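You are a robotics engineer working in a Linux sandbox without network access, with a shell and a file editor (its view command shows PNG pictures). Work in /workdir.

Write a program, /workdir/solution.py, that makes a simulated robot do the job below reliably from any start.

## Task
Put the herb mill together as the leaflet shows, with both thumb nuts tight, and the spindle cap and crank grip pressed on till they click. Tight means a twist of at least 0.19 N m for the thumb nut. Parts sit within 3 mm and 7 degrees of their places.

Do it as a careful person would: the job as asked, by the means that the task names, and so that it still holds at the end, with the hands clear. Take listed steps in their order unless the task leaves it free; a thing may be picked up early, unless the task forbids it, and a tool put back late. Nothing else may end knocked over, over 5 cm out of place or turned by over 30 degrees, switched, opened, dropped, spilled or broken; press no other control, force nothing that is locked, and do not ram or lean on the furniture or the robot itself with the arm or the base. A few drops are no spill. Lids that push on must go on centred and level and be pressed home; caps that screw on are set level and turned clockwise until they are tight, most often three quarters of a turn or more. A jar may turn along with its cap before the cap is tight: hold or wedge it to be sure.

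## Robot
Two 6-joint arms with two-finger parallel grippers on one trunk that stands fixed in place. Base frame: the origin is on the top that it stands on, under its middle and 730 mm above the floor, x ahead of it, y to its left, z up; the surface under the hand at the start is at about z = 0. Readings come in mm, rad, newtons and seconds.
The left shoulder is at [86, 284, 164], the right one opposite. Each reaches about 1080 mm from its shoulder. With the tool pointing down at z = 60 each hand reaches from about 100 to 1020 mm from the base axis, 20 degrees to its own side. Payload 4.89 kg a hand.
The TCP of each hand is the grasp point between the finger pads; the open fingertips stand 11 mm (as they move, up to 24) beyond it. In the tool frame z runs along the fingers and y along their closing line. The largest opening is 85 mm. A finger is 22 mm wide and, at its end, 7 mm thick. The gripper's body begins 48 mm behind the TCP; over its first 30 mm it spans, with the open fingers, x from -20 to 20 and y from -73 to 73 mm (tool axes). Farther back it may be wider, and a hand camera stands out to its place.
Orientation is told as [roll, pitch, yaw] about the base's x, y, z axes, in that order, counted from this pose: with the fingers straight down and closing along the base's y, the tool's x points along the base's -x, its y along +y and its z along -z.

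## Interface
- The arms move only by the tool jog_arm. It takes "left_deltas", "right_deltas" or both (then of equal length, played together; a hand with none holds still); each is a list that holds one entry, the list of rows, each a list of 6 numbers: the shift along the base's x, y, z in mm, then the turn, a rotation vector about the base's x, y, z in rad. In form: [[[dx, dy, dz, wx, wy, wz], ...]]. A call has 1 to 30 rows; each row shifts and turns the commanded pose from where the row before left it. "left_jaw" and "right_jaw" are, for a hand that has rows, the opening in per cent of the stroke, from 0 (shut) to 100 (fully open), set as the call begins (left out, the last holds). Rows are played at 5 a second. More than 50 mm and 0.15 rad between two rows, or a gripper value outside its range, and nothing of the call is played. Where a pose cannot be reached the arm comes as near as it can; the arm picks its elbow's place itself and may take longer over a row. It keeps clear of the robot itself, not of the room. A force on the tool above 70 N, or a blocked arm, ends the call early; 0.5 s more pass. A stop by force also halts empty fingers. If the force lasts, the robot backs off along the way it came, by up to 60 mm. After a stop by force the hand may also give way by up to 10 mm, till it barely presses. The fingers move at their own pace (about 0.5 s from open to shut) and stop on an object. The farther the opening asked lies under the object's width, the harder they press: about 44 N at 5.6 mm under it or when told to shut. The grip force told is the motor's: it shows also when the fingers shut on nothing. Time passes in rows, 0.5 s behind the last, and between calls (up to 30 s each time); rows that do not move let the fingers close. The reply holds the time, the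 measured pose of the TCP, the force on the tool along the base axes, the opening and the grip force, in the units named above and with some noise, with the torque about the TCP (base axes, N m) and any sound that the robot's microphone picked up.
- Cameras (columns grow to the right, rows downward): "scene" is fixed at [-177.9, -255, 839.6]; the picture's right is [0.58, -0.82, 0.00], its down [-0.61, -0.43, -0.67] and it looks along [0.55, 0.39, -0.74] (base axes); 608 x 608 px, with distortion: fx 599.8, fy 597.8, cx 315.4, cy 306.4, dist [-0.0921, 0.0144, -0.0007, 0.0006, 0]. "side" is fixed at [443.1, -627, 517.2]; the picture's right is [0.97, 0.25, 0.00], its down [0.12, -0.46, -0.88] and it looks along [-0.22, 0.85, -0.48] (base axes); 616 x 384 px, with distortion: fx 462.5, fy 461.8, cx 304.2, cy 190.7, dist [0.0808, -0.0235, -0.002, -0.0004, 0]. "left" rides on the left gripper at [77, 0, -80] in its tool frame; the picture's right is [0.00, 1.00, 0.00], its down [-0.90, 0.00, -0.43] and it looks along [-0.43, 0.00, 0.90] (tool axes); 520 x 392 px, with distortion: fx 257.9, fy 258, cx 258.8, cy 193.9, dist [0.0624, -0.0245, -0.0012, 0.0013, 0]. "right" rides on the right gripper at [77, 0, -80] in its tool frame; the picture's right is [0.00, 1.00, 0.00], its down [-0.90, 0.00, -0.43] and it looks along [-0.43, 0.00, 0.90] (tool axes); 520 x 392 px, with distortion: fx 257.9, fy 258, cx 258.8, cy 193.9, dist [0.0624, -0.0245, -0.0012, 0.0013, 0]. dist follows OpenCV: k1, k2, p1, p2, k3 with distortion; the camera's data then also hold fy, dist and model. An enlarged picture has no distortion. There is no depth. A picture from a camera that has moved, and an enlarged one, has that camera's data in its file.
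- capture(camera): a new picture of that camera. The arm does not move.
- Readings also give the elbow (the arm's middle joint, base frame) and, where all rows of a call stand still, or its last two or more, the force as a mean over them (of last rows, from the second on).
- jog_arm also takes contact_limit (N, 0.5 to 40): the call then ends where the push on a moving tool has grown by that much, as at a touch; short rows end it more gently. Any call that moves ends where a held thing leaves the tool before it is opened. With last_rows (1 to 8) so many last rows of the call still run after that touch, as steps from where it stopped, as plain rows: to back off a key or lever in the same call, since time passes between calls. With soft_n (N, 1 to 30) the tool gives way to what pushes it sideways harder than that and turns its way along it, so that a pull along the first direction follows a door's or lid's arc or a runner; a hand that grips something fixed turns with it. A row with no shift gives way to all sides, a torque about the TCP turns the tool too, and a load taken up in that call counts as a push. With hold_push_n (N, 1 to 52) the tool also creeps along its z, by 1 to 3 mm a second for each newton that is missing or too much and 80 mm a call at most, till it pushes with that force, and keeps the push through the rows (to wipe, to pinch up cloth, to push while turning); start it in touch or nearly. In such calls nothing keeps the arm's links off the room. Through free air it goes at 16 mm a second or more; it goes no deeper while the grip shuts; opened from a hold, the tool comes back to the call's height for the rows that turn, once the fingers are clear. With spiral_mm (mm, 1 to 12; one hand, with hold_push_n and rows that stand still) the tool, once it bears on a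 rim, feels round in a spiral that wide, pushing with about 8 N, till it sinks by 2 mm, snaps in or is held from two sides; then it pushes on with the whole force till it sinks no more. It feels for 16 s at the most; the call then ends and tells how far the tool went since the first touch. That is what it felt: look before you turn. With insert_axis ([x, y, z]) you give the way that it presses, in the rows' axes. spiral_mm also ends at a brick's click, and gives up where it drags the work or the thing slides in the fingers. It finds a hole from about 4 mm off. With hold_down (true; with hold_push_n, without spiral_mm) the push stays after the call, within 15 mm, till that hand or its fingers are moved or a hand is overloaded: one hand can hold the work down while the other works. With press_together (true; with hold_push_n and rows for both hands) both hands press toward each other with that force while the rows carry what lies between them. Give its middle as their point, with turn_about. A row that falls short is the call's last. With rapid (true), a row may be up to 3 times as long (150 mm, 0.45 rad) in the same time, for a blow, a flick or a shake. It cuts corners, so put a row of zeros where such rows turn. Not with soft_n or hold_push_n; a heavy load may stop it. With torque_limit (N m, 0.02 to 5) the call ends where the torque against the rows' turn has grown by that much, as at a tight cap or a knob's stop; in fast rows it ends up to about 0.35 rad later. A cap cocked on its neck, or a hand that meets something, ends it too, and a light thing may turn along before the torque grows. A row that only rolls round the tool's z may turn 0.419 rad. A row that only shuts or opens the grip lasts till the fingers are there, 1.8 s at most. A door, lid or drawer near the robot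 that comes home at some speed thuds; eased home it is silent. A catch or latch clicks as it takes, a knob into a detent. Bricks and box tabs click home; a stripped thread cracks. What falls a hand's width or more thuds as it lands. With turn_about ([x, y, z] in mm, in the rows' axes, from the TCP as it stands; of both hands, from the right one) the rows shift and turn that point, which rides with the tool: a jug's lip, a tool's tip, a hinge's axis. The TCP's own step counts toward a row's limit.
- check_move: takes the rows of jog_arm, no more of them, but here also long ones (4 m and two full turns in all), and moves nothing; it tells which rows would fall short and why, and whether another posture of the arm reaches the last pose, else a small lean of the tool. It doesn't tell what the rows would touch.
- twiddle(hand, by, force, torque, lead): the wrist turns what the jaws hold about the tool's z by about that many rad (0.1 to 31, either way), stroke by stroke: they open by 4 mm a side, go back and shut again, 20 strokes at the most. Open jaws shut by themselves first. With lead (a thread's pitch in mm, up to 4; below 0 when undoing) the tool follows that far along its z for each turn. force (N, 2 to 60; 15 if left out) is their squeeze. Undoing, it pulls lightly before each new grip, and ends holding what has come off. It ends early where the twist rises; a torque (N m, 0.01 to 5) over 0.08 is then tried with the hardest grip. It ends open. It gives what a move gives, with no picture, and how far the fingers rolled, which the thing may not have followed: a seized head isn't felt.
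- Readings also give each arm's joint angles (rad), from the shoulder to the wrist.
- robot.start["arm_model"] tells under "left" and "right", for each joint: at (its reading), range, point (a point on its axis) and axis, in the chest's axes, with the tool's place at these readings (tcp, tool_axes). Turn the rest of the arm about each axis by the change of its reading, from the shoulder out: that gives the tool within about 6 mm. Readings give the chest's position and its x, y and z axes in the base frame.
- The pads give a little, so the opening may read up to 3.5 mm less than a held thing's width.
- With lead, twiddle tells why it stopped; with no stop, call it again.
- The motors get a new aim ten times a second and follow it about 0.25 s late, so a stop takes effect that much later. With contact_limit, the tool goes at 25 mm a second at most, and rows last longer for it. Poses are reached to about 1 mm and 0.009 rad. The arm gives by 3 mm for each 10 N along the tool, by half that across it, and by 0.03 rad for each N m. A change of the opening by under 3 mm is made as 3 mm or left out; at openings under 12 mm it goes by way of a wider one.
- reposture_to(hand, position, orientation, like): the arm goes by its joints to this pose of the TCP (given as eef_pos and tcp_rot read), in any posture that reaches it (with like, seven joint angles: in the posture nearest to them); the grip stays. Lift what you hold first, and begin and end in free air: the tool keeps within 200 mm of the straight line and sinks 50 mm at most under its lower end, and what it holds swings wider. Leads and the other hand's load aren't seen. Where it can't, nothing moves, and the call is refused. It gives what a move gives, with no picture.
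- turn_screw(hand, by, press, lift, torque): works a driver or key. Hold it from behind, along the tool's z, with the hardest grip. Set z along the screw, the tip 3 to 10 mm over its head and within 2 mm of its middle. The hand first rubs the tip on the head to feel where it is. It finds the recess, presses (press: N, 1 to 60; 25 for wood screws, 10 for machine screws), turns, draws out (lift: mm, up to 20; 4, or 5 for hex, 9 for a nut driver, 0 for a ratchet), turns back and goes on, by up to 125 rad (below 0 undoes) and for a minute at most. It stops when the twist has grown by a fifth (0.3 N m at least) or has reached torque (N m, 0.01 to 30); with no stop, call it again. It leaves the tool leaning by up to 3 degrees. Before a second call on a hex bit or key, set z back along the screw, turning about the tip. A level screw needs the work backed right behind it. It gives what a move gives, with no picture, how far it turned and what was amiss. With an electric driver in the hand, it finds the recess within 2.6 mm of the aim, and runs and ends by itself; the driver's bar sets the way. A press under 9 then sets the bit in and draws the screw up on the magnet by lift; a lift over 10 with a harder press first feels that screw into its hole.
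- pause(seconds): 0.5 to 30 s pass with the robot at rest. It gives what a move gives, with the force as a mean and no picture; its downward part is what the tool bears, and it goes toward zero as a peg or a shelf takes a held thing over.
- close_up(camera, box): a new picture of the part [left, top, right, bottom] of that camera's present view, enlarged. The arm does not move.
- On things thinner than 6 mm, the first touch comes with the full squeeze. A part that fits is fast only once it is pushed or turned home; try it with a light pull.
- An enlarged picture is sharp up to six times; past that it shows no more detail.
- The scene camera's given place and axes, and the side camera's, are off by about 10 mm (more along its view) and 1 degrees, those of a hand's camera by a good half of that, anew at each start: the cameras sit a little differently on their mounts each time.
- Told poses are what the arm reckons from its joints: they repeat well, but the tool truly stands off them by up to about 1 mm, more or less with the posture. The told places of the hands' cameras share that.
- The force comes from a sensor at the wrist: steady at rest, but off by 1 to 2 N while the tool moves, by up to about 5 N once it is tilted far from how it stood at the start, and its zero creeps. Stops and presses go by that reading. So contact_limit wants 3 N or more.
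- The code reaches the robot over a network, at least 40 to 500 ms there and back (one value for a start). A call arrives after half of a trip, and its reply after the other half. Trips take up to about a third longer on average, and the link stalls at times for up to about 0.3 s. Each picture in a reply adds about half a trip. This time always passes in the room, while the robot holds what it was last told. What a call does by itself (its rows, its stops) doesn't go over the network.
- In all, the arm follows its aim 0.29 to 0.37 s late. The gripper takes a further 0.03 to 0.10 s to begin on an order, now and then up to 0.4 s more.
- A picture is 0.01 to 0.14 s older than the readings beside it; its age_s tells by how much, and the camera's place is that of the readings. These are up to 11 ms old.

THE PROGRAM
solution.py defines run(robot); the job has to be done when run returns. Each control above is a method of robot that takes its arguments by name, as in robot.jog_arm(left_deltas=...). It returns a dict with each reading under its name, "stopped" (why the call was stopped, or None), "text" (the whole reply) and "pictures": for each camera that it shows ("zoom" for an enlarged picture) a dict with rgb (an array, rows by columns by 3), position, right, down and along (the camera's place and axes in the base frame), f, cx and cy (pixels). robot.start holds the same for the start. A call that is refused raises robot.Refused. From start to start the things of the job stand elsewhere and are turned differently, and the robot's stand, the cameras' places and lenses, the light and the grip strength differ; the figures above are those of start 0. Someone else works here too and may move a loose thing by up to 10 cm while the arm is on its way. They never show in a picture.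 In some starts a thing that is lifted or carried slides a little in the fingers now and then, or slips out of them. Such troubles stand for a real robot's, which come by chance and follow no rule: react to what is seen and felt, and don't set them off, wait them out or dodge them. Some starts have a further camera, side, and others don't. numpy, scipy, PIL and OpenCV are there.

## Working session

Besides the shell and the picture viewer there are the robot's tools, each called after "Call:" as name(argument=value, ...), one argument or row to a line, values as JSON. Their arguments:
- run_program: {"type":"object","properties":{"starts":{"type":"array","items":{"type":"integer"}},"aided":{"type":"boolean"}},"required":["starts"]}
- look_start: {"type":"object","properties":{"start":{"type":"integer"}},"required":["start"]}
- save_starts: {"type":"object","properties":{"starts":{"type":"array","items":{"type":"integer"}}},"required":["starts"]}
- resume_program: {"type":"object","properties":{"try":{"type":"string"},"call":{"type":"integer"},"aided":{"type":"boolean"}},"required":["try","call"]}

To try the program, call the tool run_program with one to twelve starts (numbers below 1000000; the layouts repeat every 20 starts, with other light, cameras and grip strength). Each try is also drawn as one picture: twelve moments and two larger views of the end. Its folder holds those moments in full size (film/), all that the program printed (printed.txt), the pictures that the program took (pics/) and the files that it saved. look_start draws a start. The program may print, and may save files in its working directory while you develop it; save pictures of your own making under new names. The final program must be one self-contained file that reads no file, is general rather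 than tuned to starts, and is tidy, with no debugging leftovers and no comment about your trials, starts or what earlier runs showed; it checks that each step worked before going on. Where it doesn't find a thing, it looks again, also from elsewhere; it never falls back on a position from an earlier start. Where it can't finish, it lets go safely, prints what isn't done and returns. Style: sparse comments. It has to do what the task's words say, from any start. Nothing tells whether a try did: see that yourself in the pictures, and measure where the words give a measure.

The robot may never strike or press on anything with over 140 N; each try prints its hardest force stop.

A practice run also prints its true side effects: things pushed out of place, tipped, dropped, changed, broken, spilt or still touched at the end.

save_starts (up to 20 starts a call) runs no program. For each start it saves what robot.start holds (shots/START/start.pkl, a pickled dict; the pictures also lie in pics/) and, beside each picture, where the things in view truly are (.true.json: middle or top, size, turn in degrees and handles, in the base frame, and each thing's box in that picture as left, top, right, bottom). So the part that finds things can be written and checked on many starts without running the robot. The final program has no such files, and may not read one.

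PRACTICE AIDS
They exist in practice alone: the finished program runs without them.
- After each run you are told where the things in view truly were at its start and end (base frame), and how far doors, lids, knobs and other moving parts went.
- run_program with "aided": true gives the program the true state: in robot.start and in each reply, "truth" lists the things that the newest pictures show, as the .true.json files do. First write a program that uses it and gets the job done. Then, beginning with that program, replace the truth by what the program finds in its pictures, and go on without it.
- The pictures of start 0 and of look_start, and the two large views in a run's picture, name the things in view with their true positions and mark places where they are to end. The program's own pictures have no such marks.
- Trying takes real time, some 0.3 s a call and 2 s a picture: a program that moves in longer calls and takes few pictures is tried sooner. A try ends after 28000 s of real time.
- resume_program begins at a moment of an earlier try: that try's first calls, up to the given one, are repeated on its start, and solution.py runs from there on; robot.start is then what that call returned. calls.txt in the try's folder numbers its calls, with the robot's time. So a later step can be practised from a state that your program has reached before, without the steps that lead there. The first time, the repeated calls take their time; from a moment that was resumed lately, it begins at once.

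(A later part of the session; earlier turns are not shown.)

```bash
cd /workdir && ls && wc -l src/*.py && cat dev/mk.sh && cat dev/drop.py && cat /tmp/drop1.py | tail -5
```

```text
__pycache__
dev
pics
runs
shots
solution.py
src
start0
v
   84 src/a_geom.py
  243 src/b_shapes.py
  163 src/c_vision.py
  141 src/d_room.py
  288 src/e_hand.py
  127 src/f_survey.py
  312 src/g_bench.py
  530 src/h_job.py
 1888 total
#!/bin/bash
cd /workdir; cat src/*.py "$@" > solution.py; python3 -m py_compile solution.py


# ---- dev only: lets parts fall, to exercise the recovery
DROPS = ['nut', 'cap', 'grip', 'cone', 'spring', 'spindle', 'ring']
def drop_test(self):
    self.measure_room(); self.survey()
    hand = self.hand
    for kind, tilt in PLAN:
        part = self.all(kind)[0]
        log('#### DROP', kind, tilt)
        try:
            self.find(part)
            if kind == 'spindle':
                self.lift(part, self.picks(part, GRIPS[kind], (-35,)))
            else:
                self.lift(part, self.picks(part, GRIPS[kind][:1], (-35,)))
            rest = part.shape.grounded(turn(90, hand.pose[:3, 1]) @ part.pose)
            spots = list(islice(self.spots(part, hand.grasp, hand.opening, rest), 10))
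            spot = spots[hand.travel([raised(s, 32) @ inv(hand.grasp) for s in spots])]
            hand.move(raised(spot, 1) @ inv(hand.grasp), 6.0, still=1)
            hand.let_go(); hand.rise(30)
            if tilt == 180:
                part.pose = spot; part.strayed = True; self.search(part)
                fallen = part.pose
                def over(p): return part.shape.grounded(turn(90, unit(np.cross(EZ, p[:3, 2]))) @ fallen)
                self.take(part, self.picks(part, grips_of(part), (55, -35), lambda p: tilt_of(over(p.pose)) > 150 or kind == 'cone' and tilt_of(over(p.pose)) > 140))
                after = part.shape.grounded(turn(180 - tilt_of(fallen), unit(np.cross(EZ, hand.pose[:3, 2]))) @ fallen); hand.rise(25); self.set_down(rest=after)
            part.known, part.strayed = False, True
            part.pose = flat(*(part.pose[:2, 3] + (40, -30)), 0, 80)
            log('#### RECOVER', kind)
            if kind == 'spindle':
                self.find(self.housing); self.measure_mill(); self.fit(part, self.slip_on)
            else:
                self.attempt(lambda: self.find(part) or True, 2)
            print(kind, tilt, 'recovered', part.pose[:3, 3].round())
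        except (Failed, Lost, IndexError) as e:
            print(kind, tilt, 'FAILED', e); hand.load = None; hand.rise(30)
Assembly.steps = lambda self: [('drop test', lambda: drop_test(self))]
            print(kind, tilt, 'recovered', part.pose[:3, 3].round())
        except (Failed, Lost, IndexError) as e:
            print(kind, tilt, 'FAILED', e); hand.load = None; hand.rise(30)
Assembly.steps = lambda self: [('drop test', lambda: drop_test(self))]
PLAN = [('nut', 90), ('cap', 90), ('grip', 90), ('cone', 90), ('spring', 90), ('ring', 90), ('spindle', 90)]
```

```bash
cd /workdir && cat src/g_bench.py
```

```text
# ---------------------------------------------------------------- finding, picking and moving parts

ANY_YAW, ACROSS, ALONG = range(0, 360, 15), (90, 270), (0, 180)
PITCHES = (0, 8, -8, 15, -15, 25, -25, 35, -35, 45, -45, 55, -55)


class Grip(NamedTuple):
    point: tuple    # where the fingertips end, in the part's frame
    width: float
    yaws: tuple     # the hand's yaws in that frame
    lean: int = 55  # the largest pitch of the hand
    slide: int = 0  # how far the fingertips go beyond that point as the hand leans, to keep off a side wall
    sink: int = 0   # how far they go below it


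# The first grip of a kind is the one to fit it with; the others serve to bring it into the open.
GRIPS = {
    "housing": [Grip((0, 0, 61.5), 18, (0, 30, 150, 180, 210, 330), 25)],
    "drawer": [Grip((0, 20, 10), 55.4, ACROSS, 0), Grip((0, 40, 10), 55.4, ACROSS), Grip((0, 66, 10), 55.4, ACROSS),
               Grip((0, 77.3, 18), 3.5, ALONG, slide=11)],
    "spindle": [Grip((0, 0, 68), 8, ANY_YAW, 35)],
    "spring": [Grip((0, 0, 2), 14.8, ANY_YAW)],
    "cone": [Grip((0, 0, 2), 31.3, ANY_YAW)],
    "ring": [Grip((0, 0, 16), 50, ANY_YAW)],
    "hopper": [Grip((0, 0, 20), 60, ANY_YAW)],
    "nut": [Grip((0, 0, 4), 24.7, ANY_YAW)],
    "crank": [Grip((0, 0, 2), 21.5, ALONG), Grip((35, 0, 1), 13.6, ALONG), Grip((PIN_X, 0, 6.5), 6, ANY_YAW)],
    "cap": [Grip((0, 0, 3), 20, ANY_YAW)],
    "grip": [Grip((0, 0, 10), 26, ANY_YAW)],
}
BELLIES = {"spindle": 70, "spring": 6, "cone": 5, "ring": 15, "nut": 15, "cap": 7, "grip": 20}


class Pick(NamedTuple):
    grip: Grip
    pose: np.ndarray
    hover: np.ndarray
    opening: float


def grips_of(part):
    """The part's grips; one that has fallen over is taken across its widest place."""
    if part.upright:
        return GRIPS[part.kind]
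    belly, yaws = (0, 0, BELLIES[part.kind]), ALONG if tilt_of(part.pose) < 150 else ANY_YAW
    return [Grip(belly, GRIPS[part.kind][0].width, yaws, sink=min(6, apply(part.pose, belly)[2] - 1))]


def grip_pose(part_pose, grip, yaw, pitch=0.0):
    tips, yaw = apply(part_pose, grip.point) - grip.sink * EZ, yaw_of(part_pose) + yaw
    point = tips + 6 * EZ - grip.slide * np.sin(np.radians(pitch)) * turn(yaw)[:3, 0]
    pose = tool_pose(point, yaw, pitch) @ shift(z=6 - fingertip(grip.width))
    dip = tips[2] - 0.5 - lowest(placed(pose, hand_balls(grip.width)))
    return raised(pose, max(dip - (tips[2] > 8) * 5, 0) if pitch else 0)


class Bench:
    """The table with its loose parts, and the left hand that works there; the right one stands aside."""

    def __init__(self, robot):
        self.robot, self.room, self.reserved, self.vacated = robot, Room(), [], None
        self.hand, self.idle = Hand(robot, "left", self.room), Hand(robot, "right", self.room)
        self.hand.other, self.idle.other = self.idle, self.hand
        self.things = [Thing(kind, np.eye(4), False) for kind in LOOKS for _ in range(LOOKS[kind].count)]
        self.room.things = self.things
        self.housing, self.stand, self.spindle, self.crank = (
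            self.all(kind)[0] for kind in ("housing", "stand", "spindle", "crank"))

    def all(self, kind):
        return [thing for thing in self.things if thing.kind == kind]

    def measure_room(self):
        room, hands = self.room, (self.hand, self.idle)
        for _ in range(3):
            clear = min(hand.calibrate() for hand in hands) > 0.6
            views = [hand.view((0, 0, *PICTURE)) for hand in hands]
            room.far_wall, room.left_wall = table_ends(views[0])
            room.leaflet, quality = find_leaflet(views, room.far_wall)
            if clear and quality > 0.35:
                return self.idle.travel([tool_pose(self.idle.arm.shoulder + (x, -60, 90), 0) for x in (330, 400)])
            for hand in hands:
                hand.move(shift(-30, 0, 30) @ hand.aim, still=2)
        raise Failed("the cameras do not show the room clearly")

    def overview(self, x, y, height):
        hand = self.hand
        hand.travel([hand.camera_at((x + dx, y + dy, height), yaw, pitch) for dx, dy in ((0, 0), (40, -40), (-60, 0))
                     for pitch in (25, 0) for yaw in (-90, -45, 90, 45, 0, -135, 135)], STROKE)
        hand.play([hand.aim] * 2)
        return hand.panorama()

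    def survey(self):
        """Looks over the table from high above."""
        ys = np.linspace(self.room.left_wall - 210, -170, 4)
        self.identify_all([view for y in ys for view in self.overview(330, y, 390)])

    def sweep(self, yaw):
        """Goes over the table piece by piece."""
        views, offsets = [], np.array(list(product(range(-120, 121, 40), repeat=2)))
        for middle in product((110, 330, 550), np.linspace(-150, self.room.left_wall - 140, 4)):
            points = np.array([(*place, 0) for place in offsets + middle if self.is_free(place)])
            if len(points) > 2:
                with suppress(NoWay):
                    self.hand.go_and_see(points, 280, yaw=yaw)
                    views += self.hand.panorama()
        self.identify_all(views)

    def identify_all(self, views):
        corners = (-20, self.room.left_wall - 870), (self.room.far_wall, self.room.left_wall)
        for closely, thing in product((False, True), self.things):
            if not thing.known and not (closely and thing.kind == "packet"):
                self.identify(thing, views, *corners, closely)

    def is_free(self, place):
        probe = string((*place, 6), (*place, 18), 4, 2)
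        bases = min(norm(place - hand.arm.base) for hand in (self.hand, self.idle))
        fitted = [thing for thing in self.things if thing.fitted]
        return min(self.room.fixed_gaps(probe[None])[0], self.room.thing_gaps(probe, fitted), bases - 95) > 0

    def identify(self, thing, views, low, high, closely=True):
        """Takes the best sighting of the thing if it is beyond doubt, or else looks closely at the likely ones."""
        look, best = LOOKS[thing.kind], (0.0, thing.pose)
        for pose, quality in candidates(thing.kind, views, low, high, self.is_free)[:4]:
            thing.pose = pose
            if quality > look.sure and not best[0]:
                best = 1.0, thing.pose
            elif closely and quality > (0.2 if thing.strayed else 0.3) and best[0] < 0.65:
                with suppress(NoWay):
                    best = max(best, (self.inspect(thing, wary=True), thing.pose), key=lambda fit: fit[0])
        thing.known, thing.pose = best[0] > look.least, best[1]
        if thing.known:
            for view in views:
                view.blockers.append((thing.pose, thing.shape))
            if thing is self.stand and not (self.spindle.fitted or self.spindle.strayed):
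                self.spindle.pose, self.spindle.known = raised(thing.pose, SPINDLE_IN_STAND), True

    def inspect(self, thing, yaw=None, wary=False):
        """Looks at the thing from close above and corrects its pose; returns the match."""
        doubtful = thing.strayed and LOOKS[thing.kind].falls and not (thing.upright and thing.pose[2, 3] > 2)
        points = around(thing.shape, thing.pose, 14 if doubtful else 8)
        thing.known = True
        self.hand.go_and_see(points, 110 + np.ptp(points[:, :2], axis=0).max() / 2, yaw=yaw)
        view = self.hand.look(points, skip=(thing,))
        swing = {"cone": 15, "spindle": 45}.get(thing.kind, 6 * (thing.kind in SYMMETRY))
        fits = fallen_fits(thing, view) if doubtful else [locate(thing.shape, [view], thing.pose, [6, 6, 0, 0, 0, swing])]
        thing.pose, quality = max(fits, key=lambda fit: fit[1])
        if wary and not LOOKS[thing.kind].period:
            for kind in {"nut", "cap", "cone"} - {thing.kind}:
                spans = [3, 3, 0, 0, 0, SYMMETRY.get(kind, 0) / 2]
                if locate(SHAPES[kind], [view], flat(*thing.middle[:2]), spans)[1] > quality:
                    return 0.0
        return quality

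    def see(self, thing, yaw=None):
        thing.known = thing.known and self.inspect(thing, yaw) > LOOKS[thing.kind].least
        return thing.known

    def search(self, thing, yaw=None):
        """Measures where the thing is; if it has gone, looks first nearby and then everywhere."""
        last = thing.middle[:2].round()
        if thing is self.spindle and (thing.upright or not thing.known):
            if not thing.known or thing.pose[2, 3] < 20:
                self.find(self.stand, yaw)
                thing.pose, thing.known = raised(self.stand.pose, SPINDLE_IN_STAND), True
            if not thing.strayed:
                return
        if self.see(thing, yaw):
            return
        thing.strayed = True
        with suppress(NoWay):
            self.identify(thing, self.overview(*last, 300), last - 190, last + 190)
        for heading in (90, -90):
            if self.see(thing, yaw):
                return
            self.sweep(heading)
        if not self.see(thing, yaw):
            raise Lost(f"the {thing.kind} is nowhere to be seen")

    def find(self, thing, yaw=None):
        """Measures where the thing stands, after standing it up again if it has fallen over."""
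        for _ in range(4):
            self.search(thing, yaw)
            if thing.upright or thing is self.spindle:
                thing.strayed = not thing.upright
                return
            self.stand_up(thing)
        raise Failed(f"the {thing.kind} does not stay upright")

    def stand_up(self, part):
        """Takes the part with the hand leaning one way and sets it down with the hand leaning the other way.

        Where there is no room for that, it is only brought into the open."""
        fallen, tilt = part.pose, tilt_of(part.pose)

        def rest(tool, swing):
            return part.shape.grounded(turn(swing, unit(np.cross(EZ, tool[:3, 2]))) @ fallen)

        def leads_out(pick, swing):
            after = rest(pick.pose, swing)
            return (tilt_of(after) < tilt - swing + 5
                    and next(self.spots(part, inv(pick.pose) @ fallen, pick.grip.width, after), None) is not None)

        for swing, pitches in ((min(tilt, 90), (55, -35, 45, -45)), (0, PITCHES)):
            with suppress(NoWay):
                self.take(part, self.picks(part, grips_of(part), pitches, partial(leads_out, swing=swing)))
                break
        else:
            raise NoWay(f"there is no way to grip the fallen {part.kind}")
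        after = rest(self.hand.pose, swing)
        self.hand.rise(25)
        self.set_down(rest=after)

    def picks(self, part, grips, pitches, accept=None):
        """The ways to take the part that have room, the easiest first."""
        hand, found, top = self.hand, [], apply(part.pose, part.shape.points)[:, 2].max()
        for grip, pitch, spare in product(grips, pitches, (16, 9)):
            if abs(pitch) > grip.lean:
                continue
            opening = min(grip.width + (8 if part is self.housing else spare), STROKE)
            poses = np.array([grip_pose(part.pose, grip, yaw, pitch) for yaw in grip.yaws])
            above = 12 + (0 if part is self.housing else top - apply(part.pose, grip.point)[2] + grip.sink)
            slack = np.min([hand.slack(raised(poses, height), opening, skip=(part,), margin=3)
                            for height in (0, above, max(above, 45))], 0)
            for pose, room in zip(poses, slack):
                effort = abs(pitch) / 2.5 + abs(wrap(yaw_of(pose @ FLIP) - hand.yaw)) / 40 + 3 * grips.index(grip)
                if room > 0:
                    found.append((effort - min(room, 15) - spare / 2, Pick(grip, pose, raised(pose, above), opening)))
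        picks = (pick for _, pick in sorted(found, key=lambda entry: entry[0]))
        return filter(accept, picks) if accept else picks

    def take(self, part, picks):
        """Grips the part in the first of these ways that the arm can get to."""
        hand = self.hand
        for pick in islice(picks, 25):
            path = hand.way_to(pick.hover, pick.opening, [pick.pose])
            if path:
                break
        else:
            raise NoWay(f"there is no way to grip the {part.kind}")
        hand.follow(path, pick.opening)
        view = hand.look(around(part.shape, part.pose, 5), skip=(part,))
        if locate(part.shape, [view], part.pose, [3, 3, 0, 0, 0, 2 * (part.kind in SYMMETRY)])[1] < 0.25:
            part.known = False
            raise Failed(f"the {part.kind} is no longer where it was")
        if hand.move(pick.pose, 6.0, contact_limit=7) and norm((hand.pose - pick.pose)[:3, 3]) > 2:
            raise Failed(f"the fingers met something on their way to the {part.kind}")
        hand.settle(pick.pose)
        hand.set_opening(0)
        if not max(pick.grip.width - 4, 1) < hand.opening < pick.grip.width + 2.5:
            hand.set_opening(pick.opening)
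            raise Failed(f"the fingers did not close on the {part.kind}")
        hand.grasp = inv(hand.pose) @ part.pose
        hand.grasp[1, 3] -= apply(hand.grasp, pick.grip.point)[1]
        hand.load, hand.grip, self.vacated = part, pick.grip, part.pose

    def lift(self, part, picks):
        self.take(part, picks)
        self.hand.rise(40)
        self.check_hold()

    def check_hold(self):
        """Measures how the load sits in the fingers; one that hangs askew is set down to be taken afresh."""
        hand, part = self.hand, self.hand.load
        view = hand.look(around(part.shape, part.pose, 7), skip=(part,))
        guess = part.pose
        axes = flat(*apply(guess, hand.grip.point)[:2], yaw_of(hand.pose @ FLIP), apply(guess, hand.grip.point)[2] + 6)
        play = 1.5 * (part.kind not in ("spindle", "spring"))
        swing = 1.5 * (part.kind in SYMMETRY and part.kind != "drawer")
        sag = 14 * (part.kind in ("drawer", "crank"))
        pose, quality = locate(part.shape, [view], guess, [play, 0, 0, 0, 0, swing],
                               [play, play / 2, 0.4, 0, 0, swing], axes)
        slid, better = locate(part.shape, [view], raised(guess, -10), [sag / 14, 0, 13, 0, sag, 0],
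                              [play / 3, play / 3, 13, 0, sag, swing], axes)
        if better > quality + 0.1:
            pose, quality = slid, better
        hand.grasp, part.pose = inv(hand.pose) @ pose, pose
        if part is not self.spindle and (quality < 0.25 or tilt_of(part.pose) > (7 if part is self.crank else 2.5)):
            self.set_down()
            raise Failed(f"the {part.kind} has shifted in the fingers")

    def spots(self, part, grasp, opening, rest=np.eye(4)):
        """Free places of the table, out of the way of the work, where the hand can let go of the part; best first."""
        room = self.room
        spots = np.array([flat(x, y, yaw) for x in range(170, 550, 30) for y in range(-160, 430, 30)
                          for yaw in range(0, 360, 45)]) @ rest
        with room.supposing(room.things + self.reserved):
            balls = placed(spots, part.shape.balls[::3])
            clear = np.minimum(room.thing_gaps(balls, (part,)), room.fixed_gaps(balls))
        effort = 0.04 * (norm(spots[:, :2, 3] - (340, 110)) + norm(spots[:, :2, 3] - part.pose[:2, 3]))
        effort += [abs(wrap(yaw_of(spot) - yaw_of(part.pose))) / 40 for spot in spots]
        order = np.argsort(effort - np.minimum(clear, 55))
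        order = order[clear[order] > 15]
        for first in range(0, len(order), 100):
            batch = spots[order[first:first + 100]]
            slack = [self.hand.slack(raised(batch, height) @ inv(grasp), opening + 12, (part, grasp), margin=7)
                     for height in (0, 70)]
            yield from batch[np.min(slack, 0) > 3]

    def set_down(self, accept=lambda spot: True, rest=None):
        """Puts the load on a free spot, or else where it came from."""
        hand, part = self.hand, self.hand.load
        if rest is None:
            rest = np.eye(4) if tilt_of(self.vacated) < 20 else part.shape.grounded(self.vacated)
        spots = [] if part is self.spindle else list(self.spots(part, hand.grasp, hand.opening, rest))
        spots = [*islice(filter(accept, spots), 10), *spots[:56:2], self.vacated]
        spot = spots[hand.travel([raised(spot, 32) @ inv(hand.grasp) for spot in spots])]
        hand.move(raised(spot, -3) @ inv(hand.grasp), 3.0, contact_limit=4)
        hand.let_go()
        part.pose = shift(*(part.pose - spot)[:2, 3]) @ spot
        hand.rise(30)
```

```bash
cd /workdir && cat src/h_job.py
```

```text
# ---------------------------------------------------------------- the assembly

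SPINDLE_FOOT = 48.0
SPINDLE_TOP = SPINDLE_FOOT + SPINDLE_LENGTH
CRANK_Z, CRANK_PLAY = SPINDLE_FOOT + SPINDLE_SHOULDER, 4.0
NUT_HOLD, NUT_CLEAR, NUT_PITCH, NUT_TURNS = 127.5, 31.0, 1.0, 9
NUT_SNUG, NUT_TIGHT, NUT_AMPLE = 0.14, 0.22, 0.31
PINCH_Z, PINCH_RUN, PINCH_WIDE, PINCH_NARROW, PINCH_HOME = 152.0, 36.0, 50.0, 43.0, 36.8


class Seat(NamedTuple):
    place: tuple    # in the housing's frame
    top: float      # height of what the part goes over or into
    guided: float   # height of the part's foot from which on the spindle is inside it; 0 if it never is
    free: float     # how far above its place the part may stop and still count as put on


SEATS = {
    "drawer": Seat((0, FRONT_Y, FLOOR_Z), 0, 0, 0),
    "spindle": Seat((0, 0, SPINDLE_FOOT), BUSH_TOP, 0, 4),
    "spring": Seat((0, 0, BUSH_TOP), SPINDLE_TOP, 130, 2),
    "cone": Seat((0, 0, 78), SPINDLE_TOP, 130, 2),
    "ring": Seat((0, 0, 60), SPINDLE_TOP, 0, 2),
    "hopper": Seat((0, 0, 90.1), SPINDLE_TOP, 114, 2),
    "nut": Seat((STUD_X, 0, 93.8), STUD_TOP, 0, 8.4),
    "crank": Seat((0, 0, CRANK_Z), SPINDLE_TOP, 147, 2),
    "grip": Seat((PIN_X, 0, CRANK_Z + 2), CRANK_Z + PIN_TOP, 0, 5),
    "cap": Seat((0, 0, CRANK_Z + 12), SPINDLE_TOP, 0, 6),
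}
DRAWER_WAY, KNOB = [(-95, 22), (-87, 2), (-48, 2)], 26.0
# Places of the TCP in the housing's frame, yaws to try there, and how many of them must be free.
WORK = [(0, 0, 220, ANY_YAW[::2], 8), (0, 0, 110, ANY_YAW[::2], 8), (-STUD_X, 0, 175, ANY_YAW[::2], 6),
        (STUD_X, 0, 175, ANY_YAW[::2], 6), (PIN_X, 0, 210, ANY_YAW[::2], 6), (0, -120, 100, ACROSS, 1),
        (0, -130, 44, ACROSS, 1)]


class Assembly(Bench):
    def place_of(self, part, housing=None):
        """Where the part belongs, going by the things that it sits on."""
        housing = self.housing.pose if housing is None else housing
        x, y, z = SEATS[part.kind].place
        if part.kind == "nut" and self.all("nut").index(part):
            x = -x
        place = housing @ shift(x, y, z)
        if part.kind == "grip" and self.crank.fitted:
            place[:2, 3] = apply(self.crank.pose, (PIN_X, 0, PIN_TOP))[:2]
        elif part.kind in ("crank", "cap") and self.spindle.fitted:
            place[:2, 3] = apply(self.spindle.pose, (0, 0, SPINDLE_LENGTH))[:2]
        return level(place)

    def seatings(self, part, grasp, opening, housing=None):
        """The ways in that have room, the easiest first; each is a list of tool poses."""
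        hand, seat, place = self.hand, SEATS[part.kind], self.place_of(part, housing)
        ground, entry, twist = place[2, 3] - seat.place[2], place, 0.0
        if seat.guided and self.spindle.fitted:
            twist = wrap(yaw_of(inv(place) @ self.spindle.pose), 90) * (part is self.crank)
            entry = flat(*apply(self.spindle.pose, (0, 0, SPINDLE_LENGTH))[:2], yaw_of(place) + twist, place[2, 3])
        if part.kind == "drawer":
            stages = [place @ shift(0, y, z) for y, z in DRAWER_WAY]
        else:
            stages = [(entry, seat.top + 6)]
            if seat.guided:
                stages += [(entry, seat.guided), (place @ turn(-np.sign(twist) * CRANK_PLAY), seat.guided - 6)]
            stages = [raised(pose, height - seat.place[2]) for pose, height in stages] + [place]
        ways = np.array([np.array(stages) @ turn(yaw) @ inv(grasp)
                         for yaw in range(0, 360, SYMMETRY.get(part.kind, 15))])
        if seat.top == SPINDLE_TOP:
            ways[..., 2, 3] = np.maximum(ways[..., 2, 3], ground + SPINDLE_TOP + 1.5 - PALM)
        slack = np.minimum(hand.slack(ways[:, 0], opening, (part, grasp), margin=2),
                           hand.slack(ways[:, -1], opening + 12, skip=(part, self.spindle), margin=0))
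        effort = [abs(wrap(yaw_of(way[0] @ FLIP) - hand.yaw)) / 30 for way in ways] - np.minimum(slack, 12)
        return [ways[index] for index in np.argsort(effort) if slack[index] > 0]

    def fitting_picks(self, part):
        """The ways to take the part from which it can go straight into its place."""
        return self.picks(part, grips_of(part)[:1], PITCHES if part is self.spindle else (0,),
                          lambda pick: self.seatings(part, inv(pick.pose) @ part.pose, pick.grip.width))

    def is_handy(self, part, pose):
        """Whether the part, standing at the pose, is out of the way and can be taken beside the growing mill."""
        trial, others = Thing(part.kind, pose), [thing for thing in self.room.things if thing is not part]
        mill = self.reserved[0]
        with self.room.supposing(self.reserved[:-1] if part.kind == "drawer" else self.reserved):
            if self.room.thing_gaps(placed(pose, part.shape.balls)) < 5:
                return False
        with self.room.supposing(others + [mill] * (part.kind != "drawer")):
            picks = list(islice(self.picks(trial, GRIPS[part.kind][:1], (0,)), 4))
        if part.kind in ("drawer", "crank"):
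            with self.room.supposing(self.all("stand") + [self.spindle] * (part.kind == "drawer")):
                picks = [pick for pick in picks
                         if self.seatings(part, inv(pick.pose) @ pose, pick.grip.width, mill.pose)]
        return bool(picks)

    def bring_out(self, part):
        def leads_out(pick):
            return next(self.spots(part, inv(pick.pose) @ part.pose, pick.grip.width), None) is not None

        self.lift(part, self.picks(part, GRIPS[part.kind], PITCHES, leads_out))
        self.set_down(lambda spot: self.is_handy(part, spot))

    def fetch(self, part):
        first = next(self.fitting_picks(part), None) if part.known else None
        self.find(part, first and yaw_of(first.pose @ FLIP))
        try:
            self.lift(part, self.fitting_picks(part))
        except NoWay:
            if part is self.spindle:
                raise
            self.bring_out(part)
            self.find(part)
            self.lift(part, self.fitting_picks(part))

    def standing(self):
        """The things that cannot be moved out of the way."""
        return [thing for thing in self.things if thing.kind in ("stand", "spindle", "packet")]

    def is_open(self, thing, spare):
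        balls = placed(thing.pose, thing.shape.balls[::5])
        with self.room.supposing(self.standing()):
            return min(self.room.fixed_gaps(balls), self.room.thing_gaps(balls)) > spare

    def is_workable(self, site, spare=0.0):
        """Whether the hand would get at every place of the mill, with room to spare, if the housing stood there."""
        hand, room, fixed = self.hand, self.room, self.standing()
        places = apply(site, [work[:3] for work in WORK[:-2]])
        if norm(places[:, :2] - hand.arm.base).min() < 245 + spare or not self.is_open(Thing("mill", site), 3 + spare):
            return False
        with room.supposing(fixed):
            for x, y, z, yaws, needed in WORK:
                poses = [site @ tool_pose((x, y, z), yaw) for yaw in yaws]
                if np.sum(hand.slack(poses, 50, margin=2) > spare) < needed:
                    return False
        with room.supposing(fixed + [Thing("housing", site)]):
            drawer, grip = Thing("drawer", np.eye(4)), GRIPS["drawer"][0]
            return (any(self.seatings(drawer, inv(grip_pose(np.eye(4), grip, yaw)), grip.width, site)
                        for yaw in grip.yaws)
                    and next(self.picks(self.spindle, GRIPS["spindle"], PITCHES), None) is not None)

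    def track(self, site):
        """The housing at places along the way from where it stands to the site."""
        way = (site - level(self.housing.pose))[:3, 3]
        return [Thing("housing", shift(*-way * share) @ site) for share in np.linspace(0, 1, int(norm(way) / 25) + 2)]

    def choose_site(self):
        """Where the housing stands, if that will do, or else the nearest good place for it."""
        here, best = level(self.housing.pose), None
        if self.is_workable(here):
            return here
        for move in sorted(product(range(-300, 301, 12), repeat=2), key=norm):
            site = shift(*move) @ here
            if best is not None and norm((site - here)[:2, 3]) > norm((best - here)[:2, 3]) + 100:
                break
            if self.is_workable(site, 6.0) and all(self.is_open(thing, 3.0) for thing in self.track(site)[:-1]):
                best = site if best is None else best
                with self.room.supposing(self.standing()):
                    if len(self.pinches(site @ shift(PIN_X))) > 3:
                        return site
        if best is None:
            raise Failed("there is no room to work round the housing")
        return best

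    def clear_site(self):
        """Moves aside the parts that are in the way or hard to get at, and shifts the housing if it must."""
        if self.hand.load:
            self.set_down()
        if not self.stand.known:
            self.find(self.stand)
        self.find(self.housing)
        self.measure_mill()
        site = self.choose_site()
        stays = np.allclose(site, level(self.housing.pose))
        self.reserved = [Thing("mill", site), *([] if stays else self.track(site)), Thing("way", site)]
        for part in self.room.things:
            if part.kind in SEATS and part is not self.spindle:
                if not part.known:
                    self.find(part)
                for _ in range(2):
                    if not self.hand.load and not self.is_handy(part, part.pose):
                        self.find(part)
                        with suppress(NoWay):
                            self.bring_out(part)
        if self.hand.load or stays:
            return not self.hand.load
        for thing in self.track(site):
            if self.room.thing_gaps(placed(thing.pose, thing.shape.balls[::5]), (self.housing,)) < 0:
                raise Failed("a part stands in the housing's way")
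        self.slide_housing(site)
        return self.is_workable(level(self.housing.pose)) and self.clear_site()

    def slide_housing(self, site):
        hand, housing = self.hand, self.housing
        self.find(housing)
        self.take(housing, self.picks(housing, GRIPS["housing"], PITCHES, lambda pick: hand.slack(
            [site @ inv(housing.pose) @ pick.pose], pick.opening, skip=(housing,), margin=3)[0] > 0))
        hand.move(site @ inv(hand.grasp), 3.0, still=2, contact_limit=25)
        hand.let_go(8)
        housing.pose = flat(*housing.pose[:2, 3], yaw_of(housing.pose))
        hand.rise(50)
        self.find(housing)

    def measure_mill(self):
        """Measures the housing, and the spindle's top or the crank on it, from straight above."""
        hand, housing, spindle, crank = self.hand, self.housing, self.spindle, self.crank
        for _ in range(2):
            points = apply(housing.pose, np.r_[CORNERS * (72, 42, 0) + (0, 0, 66), [(0, 0, SPINDLE_TOP)]])
            hand.go_and_see(points, 120)
            view = hand.look(around(housing.shape, housing.pose, 3), skip=(housing,))
            pose, quality = locate(housing.shape, [view], housing.pose, [5, 5, 0, 0, 0, 3])
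            before = housing.pose
            if quality > LOOKS["housing"].least:
                housing.pose = pose
            else:
                housing.known = False
                self.find(housing)
            for part in self.room.things:
                if part.fitted:
                    part.pose = housing.pose @ inv(before) @ part.pose
            if quality > LOOKS["housing"].least:
                break
        if spindle.fitted and not crank.fitted:
            guess = housing.pose @ shift(z=SPINDLE_FOOT) @ turn(wrap(yaw_of(inv(housing.pose) @ spindle.pose), 90))
            view = hand.look(apply(guess, CORNERS * 9 + (0, 0, SPINDLE_LENGTH)), skip=(spindle,))
            pose, quality = locate(spindle.shape, [view], guess, [0, 0, 0, 2.5, 2.5, 45], [0.2, 0.2, 0.3, 3, 3, 45])
            if quality < 0.45:
                raise Failed("the spindle's top is not where it should be")
            spindle.pose = pose
        if crank.fitted:
            before, view = crank.pose, hand.look(around(crank.shape, crank.pose, 15), skip=(crank,))
            pose, quality = locate(crank.shape, [view], before, [1, 1, 0, 0, 0, 25], [0.5, 0.5, 0, 0, 0, 25])
            if quality > 0.4:
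                for part in (crank, *self.all("grip")):
                    part.pose = pose @ inv(before) @ part.pose if part.fitted else part.pose

    def is_seated(self, part):
        """Looks for the part at its place, from aside and from above, and measures the mill anew."""
        hand, drawer = self.hand, part.kind == "drawer"
        place = self.place_of(part)
        part.pose, part.known, part.fitted = place, True, False
        points = around(part.shape, place, 8)
        points = points[apply(inv(place), points)[:, 1] < 10] if drawer else points[points[:, 2] > 60]
        hand.go_and_see(points, 140, 0.45, yaw_of(place) + 90 if drawer else None, 4.0 if drawer else 1.0)
        views = [hand.look(points, skip=(part,))]
        self.measure_mill()
        views.append(hand.look(points, skip=(part,)))
        place, swing = self.place_of(part), {"spindle": 45, "crank": 20, "cone": 15, "hopper": 2}.get(part.kind, 0)
        spans = [1.5, 3, 0, 0, 0, 1] if drawer else [2, 2, 2.5, 0, 5 * (part is self.crank), swing]
        pose, quality = locate(part.shape, views, place, spans, np.add(spans, (0, 0, 0.3, 0.7, 0.7, 0)))
        spans = [2, 25, 0, 0, 0, 2] if drawer else [2.5, 2.5, 30, 0, 0, swing]
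        other, better = locate(part.shape, views, place @ (shift(y=-24) if drawer else shift(z=29)), spans,
                               np.add(spans, (0, 0, 0.3, 3, 3, 0)))
        if better > quality + 0.1:
            pose, quality = other, better
        part.pose, part.known = pose, quality > 0.3
        off = inv(place) @ pose
        off[2, 3] = max(off[2, 3], off[2, 3] / 2)
        play = 2.0 * (part.kind in ("crank", "grip"))
        part.fitted = bool(part.known and norm(off[:3, 3]) < 2.8 + play and tilt_of(off) < 4.5 + play)
        return part.fitted

    def is_on_mill(self, part):
        off = (inv(self.place_of(part)) @ part.pose)[:3, 3]
        if part is self.hand.load or not part.known:
            return False
        return abs(off[0]) < 4 and (-50 < off[1] < 4 if part.kind == "drawer" else abs(off[1]) < 4 and off[2] > -4)

    def check_mill(self):
        """Makes sure, from where the hand is, that the housing still stands where it was measured."""
        hand, housing = self.hand, self.housing
        view = hand.look(around(housing.shape, housing.pose, 3), skip=(housing,))
        if len(view.edges(housing.shape, housing.pose)[0]) > 60:
            pose, quality = locate(housing.shape, [view], housing.pose, [4, 4, 0, 0, 0, 2])
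            if quality < 0.5 or norm((pose - housing.pose)[:2, 3]) > 2.5:
                hand.rise(20)
                self.measure_mill()
                raise Failed("the mill has been moved")

    def approach(self, part):
        """Carries the part to where its way in begins, and returns that way."""
        hand = self.hand
        if hand.load is not part:
            self.fetch(part)
        starts = [way[0] for way in self.seatings(part, hand.grasp, hand.opening)]
        start = starts[hand.travel(starts)]
        self.check_hold()
        self.check_mill()
        ways = self.seatings(part, hand.grasp, hand.opening)
        if not ways:
            raise NoWay(f"there is no room to put the {part.kind} on")
        return min(ways, key=lambda way: np.abs(way[0] - start).sum())

    def lower(self, part, way):
        """Lowers the part along its way, feeling round for the hole wherever it catches."""
        hand, low_enough = self.hand, way[-1][2, 3] + SEATS[part.kind].free
        hand.settle(way[0])
        for _ in range(4):
            path = [hand.aim]
            for stage in [*way[1:-1], raised(way[-1], -1)]:
                if stage[2, 3] < path[-1][2, 3]:
                    path += list(hand.line(path[-1], stage, 3.0))
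            hand.play(path[1:], contact_limit=4)
            caught = hand.pose[2, 3]
            if caught < low_enough:
                return
            self.check_mill()
            hand.play([hand.aim] * 2, hold_push_n=6, spiral_mm=3, insert_axis=[0, 0, -1])
            if hand.pose[2, 3] < low_enough:
                return
            if hand.pose[2, 3] > caught - 1.5:
                break
            way = shift(*(hand.pose - way[np.argmin(np.abs(way[:, 2, 3] - caught))])[:2, 3]) @ way
        hand.rise(10)
        self.check_hold()
        self.measure_mill()
        raise Failed(f"the {part.kind} did not go on")

    def slip_on(self, part):
        if not part.fitted:
            self.lower(part, self.approach(part))
            self.hand.let_go()
            self.hand.rise(30)

    def slide_in(self, drawer):
        hand = self.hand
        if not self.is_on_mill(drawer):
            _, start, end = self.approach(drawer)
            hand.settle(start)
            if hand.move(end, 4.0, contact_limit=5) and norm((hand.pose - end)[:3, 3]) > 8:
                hand.move(start, 8.0)
                hand.rise(30)
                self.set_down()
                self.measure_mill()
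                raise Failed("the drawer did not go into its opening")
            hand.move(raised(hand.aim, -4), 1.5, contact_limit=3)
            hand.let_go(10)
            hand.rise(45)
        place = self.place_of(drawer)
        out = (inv(place) @ drawer.pose)[1, 3]
        starts = [place @ tool_pose((0, out - KNOB - 18, 34), yaw) for yaw in ACROSS]
        start = starts[hand.travel([raised(pose, 30) for pose in starts], 0)]
        if hand.move(start, 6.0, contact_limit=5):
            raise Failed("the fingers did not get behind the drawer's knob")
        hand.move(shift(*place[:3, 1] * (10 - out)) @ start, 4.0, contact_limit=5)
        hand.move(shift(*place[:3, 1] * -10) @ hand.aim)
        drawer.pose = place
        hand.rise(50)

    def screw_on(self, nut):
        hand, stud = self.hand, self.place_of(nut)
        if self.is_on_mill(nut):
            hovers = [tool_pose((*stud[:2, 3], NUT_HOLD + 30), yaw) for yaw in ANY_YAW]
            if hand.move(raised(hovers[hand.travel(hovers, NUT_CLEAR)], -30), 5.0, contact_limit=5):
                raise Failed("the fingers did not get round the nut")
        else:
            self.lower(nut, self.approach(nut))
        hand.load, nut.pose = None, stud
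        mill = [thing for thing in self.things if thing.fitted] + [self.housing, nut]
        back, ahead = (hand.free_roll(way, NUT_CLEAR, mill) for way in (1, -1))
        start, stroke = tool_pose(hand.aim[:3, 3], hand.yaw + back), max(back + ahead, 10)
        for _ in range(NUT_TURNS * 360 // stroke):
            self.regrip(start)
            if hand.move(raised(start, -NUT_PITCH * stroke / 360) @ turn(stroke), torque_limit=0.11):
                twist = self.tighten(min(stroke, 130), zero=self.regrip(start))
                if twist > NUT_TIGHT:
                    break
        else:
            twist = 0.0
        hand.set_opening(NUT_CLEAR)
        hand.rise(40)
        if twist < NUT_TIGHT:
            raise Failed("the nut did not come tight")
        print(f"The nut took a twist of {twist:.2f} N m.")

    def regrip(self, pose):
        """Rolls back with the fingers clear of both nut and hopper, and shuts them; returns the idle twist."""
        hand = self.hand
        hand.set_opening(NUT_CLEAR)
        hand.move(pose, still=2)
        idle = hand.twist
        hand.set_opening(0)
        if abs(hand.opening - GRIPS["nut"][0].width) > 3:
            hand.set_opening(NUT_CLEAR)
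            raise Failed("the fingers did not close on the nut")
        return idle

    def tighten(self, degrees, zero):
        """Turns in small steps until the twist is ample or the pads have slid over the knurl; returns its peak."""
        hand, twists = self.hand, []
        for _ in range(degrees // 3):
            hand.play([hand.aim @ turn(3)])
            twists.append(hand.twist - zero)
            if twists[-1] > NUT_AMPLE or len(twists) > 14 and max(twists) < NUT_SNUG:
                break
        return max(twists)

    def press_on(self, part):
        hand, hand.snapped = self.hand, False
        if not self.is_on_mill(part):
            self.lower(part, self.approach(part))
        elif part.fast:
            return
        else:
            self.take(part, self.picks(part, GRIPS[part.kind], (0,)))
        for force in (12, 18, 24, 30):
            if not hand.snapped:
                hand.play([hand.aim] * 5, hold_push_n=force)
        part.fast = hand.snapped
        hand.let_go()
        hand.rise(30)
        if not part.fast:
            raise Failed(f"the {part.kind} did not click")

    def pinches(self, pin):
        """Poses of a hand on its side that have one fingertip under the crank's end and one over its grip."""
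        hand, close = self.hand, (self.crank, *self.all("grip"), *self.all("nut"))
        lean, heading, way = np.array(list(product((90, 84), range(-110, 111, 10), (-1, 1)))).T
        poses = np.array([flat(*pin[:2, 3], yaw_of(pin) + yaw, PINCH_Z) @ turn(roll, EX)
                          for yaw, roll in zip(heading + 90 * way, way * lean)])
        poses = poses @ FLIP @ shift(z=7 - fingertip(PINCH_NARROW))
        room = np.minimum(hand.slack(poses, PINCH_WIDE, skip=close, margin=3),
                          hand.slack(shift(*PINCH_RUN * pin[:3, 0]) @ poses, PINCH_WIDE, margin=5))
        order = np.argsort(abs(heading) / 60 - lean - np.minimum(room, 8))
        return poses[order[room[order] > 0]]

    def pinch(self, grip):
        """Slides in along the crank, narrowing in time to pass over the nut, and shuts; tells if the grip clicked."""
        hand, pin = self.hand, flat(*grip.pose[:2, 3], yaw_of(self.crank.pose))
        pinches, out = self.pinches(pin), pin[:3, 0]
        pinch = pinches[hand.travel(shift(*PINCH_RUN * out) @ pinches, PINCH_WIDE)]
        outside, inside = hand.aim, raised(pinch, 2.5)
        hand.settle(outside)
        hand.snapped = False
        aslant = np.arccos(np.clip(-out @ pinch[:3, 2], -1, 1))
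        if not hand.move(shift(*(10 + 4 * aslant) * out) @ pinch, 5.0, contact_limit=5):
            hand.play([raised(hand.aim, 2.5)] * 2, PINCH_NARROW)
            hand.move(inside, 3.0, contact_limit=8)
            outside = raised(outside, 2.5)
        if norm((hand.pose - inside)[:3, 3]) < 4:
            hand.play([hand.aim] * 6, 0)
            grip.fast = hand.snapped or PINCH_HOME - 4 < hand.opening < PINCH_HOME
            hand.set_opening(PINCH_NARROW + 2)
        hand.move(outside, 6.0, still=1)
        return grip.fast

    def pinch_on(self, grip):
        """The crank gives way under a push from above, so the fingers press grip and crank together if they can."""
        if not self.is_on_mill(grip):
            self.slip_on(grip)
            if not self.is_seated(grip) and not self.is_on_mill(grip):
                raise Failed("the grip did not stay on its pin")
        with suppress(NoWay):
            if grip.fast or self.pinch(grip):
                return
        if self.is_seated(grip) or self.is_on_mill(grip):
            self.press_on(grip)

    def point_crank(self):
        """Turns the crank by its grip until it points as on the leaflet; tells whether it did so already."""
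        hand, grip = self.hand, self.all("grip")[0]
        self.measure_mill()
        axis, off = flat(*self.crank.pose[:2, 3]), yaw_of(inv(self.housing.pose) @ self.crank.pose)
        if abs(off) > 3:
            self.take(grip, self.picks(grip, GRIPS["grip"], (0,)))
            hand.play([axis @ turn(-off * share) @ inv(axis) @ hand.aim for share in np.linspace(0.1, 1, 10)])
            self.crank.pose = axis @ turn(-off) @ inv(axis) @ self.crank.pose
            hand.let_go()
            hand.rise(30)
        return abs(off) <= 3

    def attempt(self, action, times=6):
        """Repeats the action until it reports success, getting the hand clear after each mishap."""
        for index in range(times):
            try:
                if action():
                    return
                trouble = "it did not check out"
            except (Failed, self.robot.Refused) as mishap:
                trouble = mishap
                self.back_off(afresh=index % 2)
            print("Trying again:", trouble)
        raise Failed(trouble)

    def back_off(self, afresh):
        try:
            self.hand.rise()
            if afresh and self.hand.load not in (None, self.spindle):
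                self.set_down()
        except (Failed, self.robot.Refused):
            self.hand.lose_aim()

    def fit(self, part, put_on):
        def once():
            if not part.known and (part is self.spindle or norm((part.pose - self.place_of(part))[:2, 3]) < 15):
                self.is_seated(part)
            put_on(part)
            return self.is_seated(part)

        self.attempt(once)

    def steps(self):
        yield "looking over the table", lambda: (self.measure_room(), self.survey())
        yield "making room", lambda: self.attempt(self.clear_site, 8)
        ways = {"drawer": self.slide_in, "nut": self.screw_on, "grip": self.pinch_on, "cap": self.press_on}
        for kind in SEATS:
            for part in self.all(kind):
                yield f"fitting the {kind}", partial(self.fit, part, ways.get(kind, self.slip_on))
        yield "pointing the crank", lambda: self.attempt(self.point_crank)

    def stand_clear(self):
        hand = self.hand
        try:
            if hand.load:
                self.set_down()
            hand.rise()
            hand.travel([shift(0, y, z) @ hand.aim for y in (0, -100, 100) for z in (120, 60)])
        except Exception as mishap:
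            print("The hand could not be drawn back any further:", mishap)


def run(robot):
    assembly = Assembly(robot)
    steps = list(assembly.steps())
    for index, (name, action) in enumerate(steps):
        try:
            action()
        except Exception as trouble:
            print(f"Stopped while {name}: {trouble}. Not done:", ", ".join(name for name, _ in steps[index:]))
            break
    else:
        print("The herb mill is together.")
    assembly.stand_clear()
```

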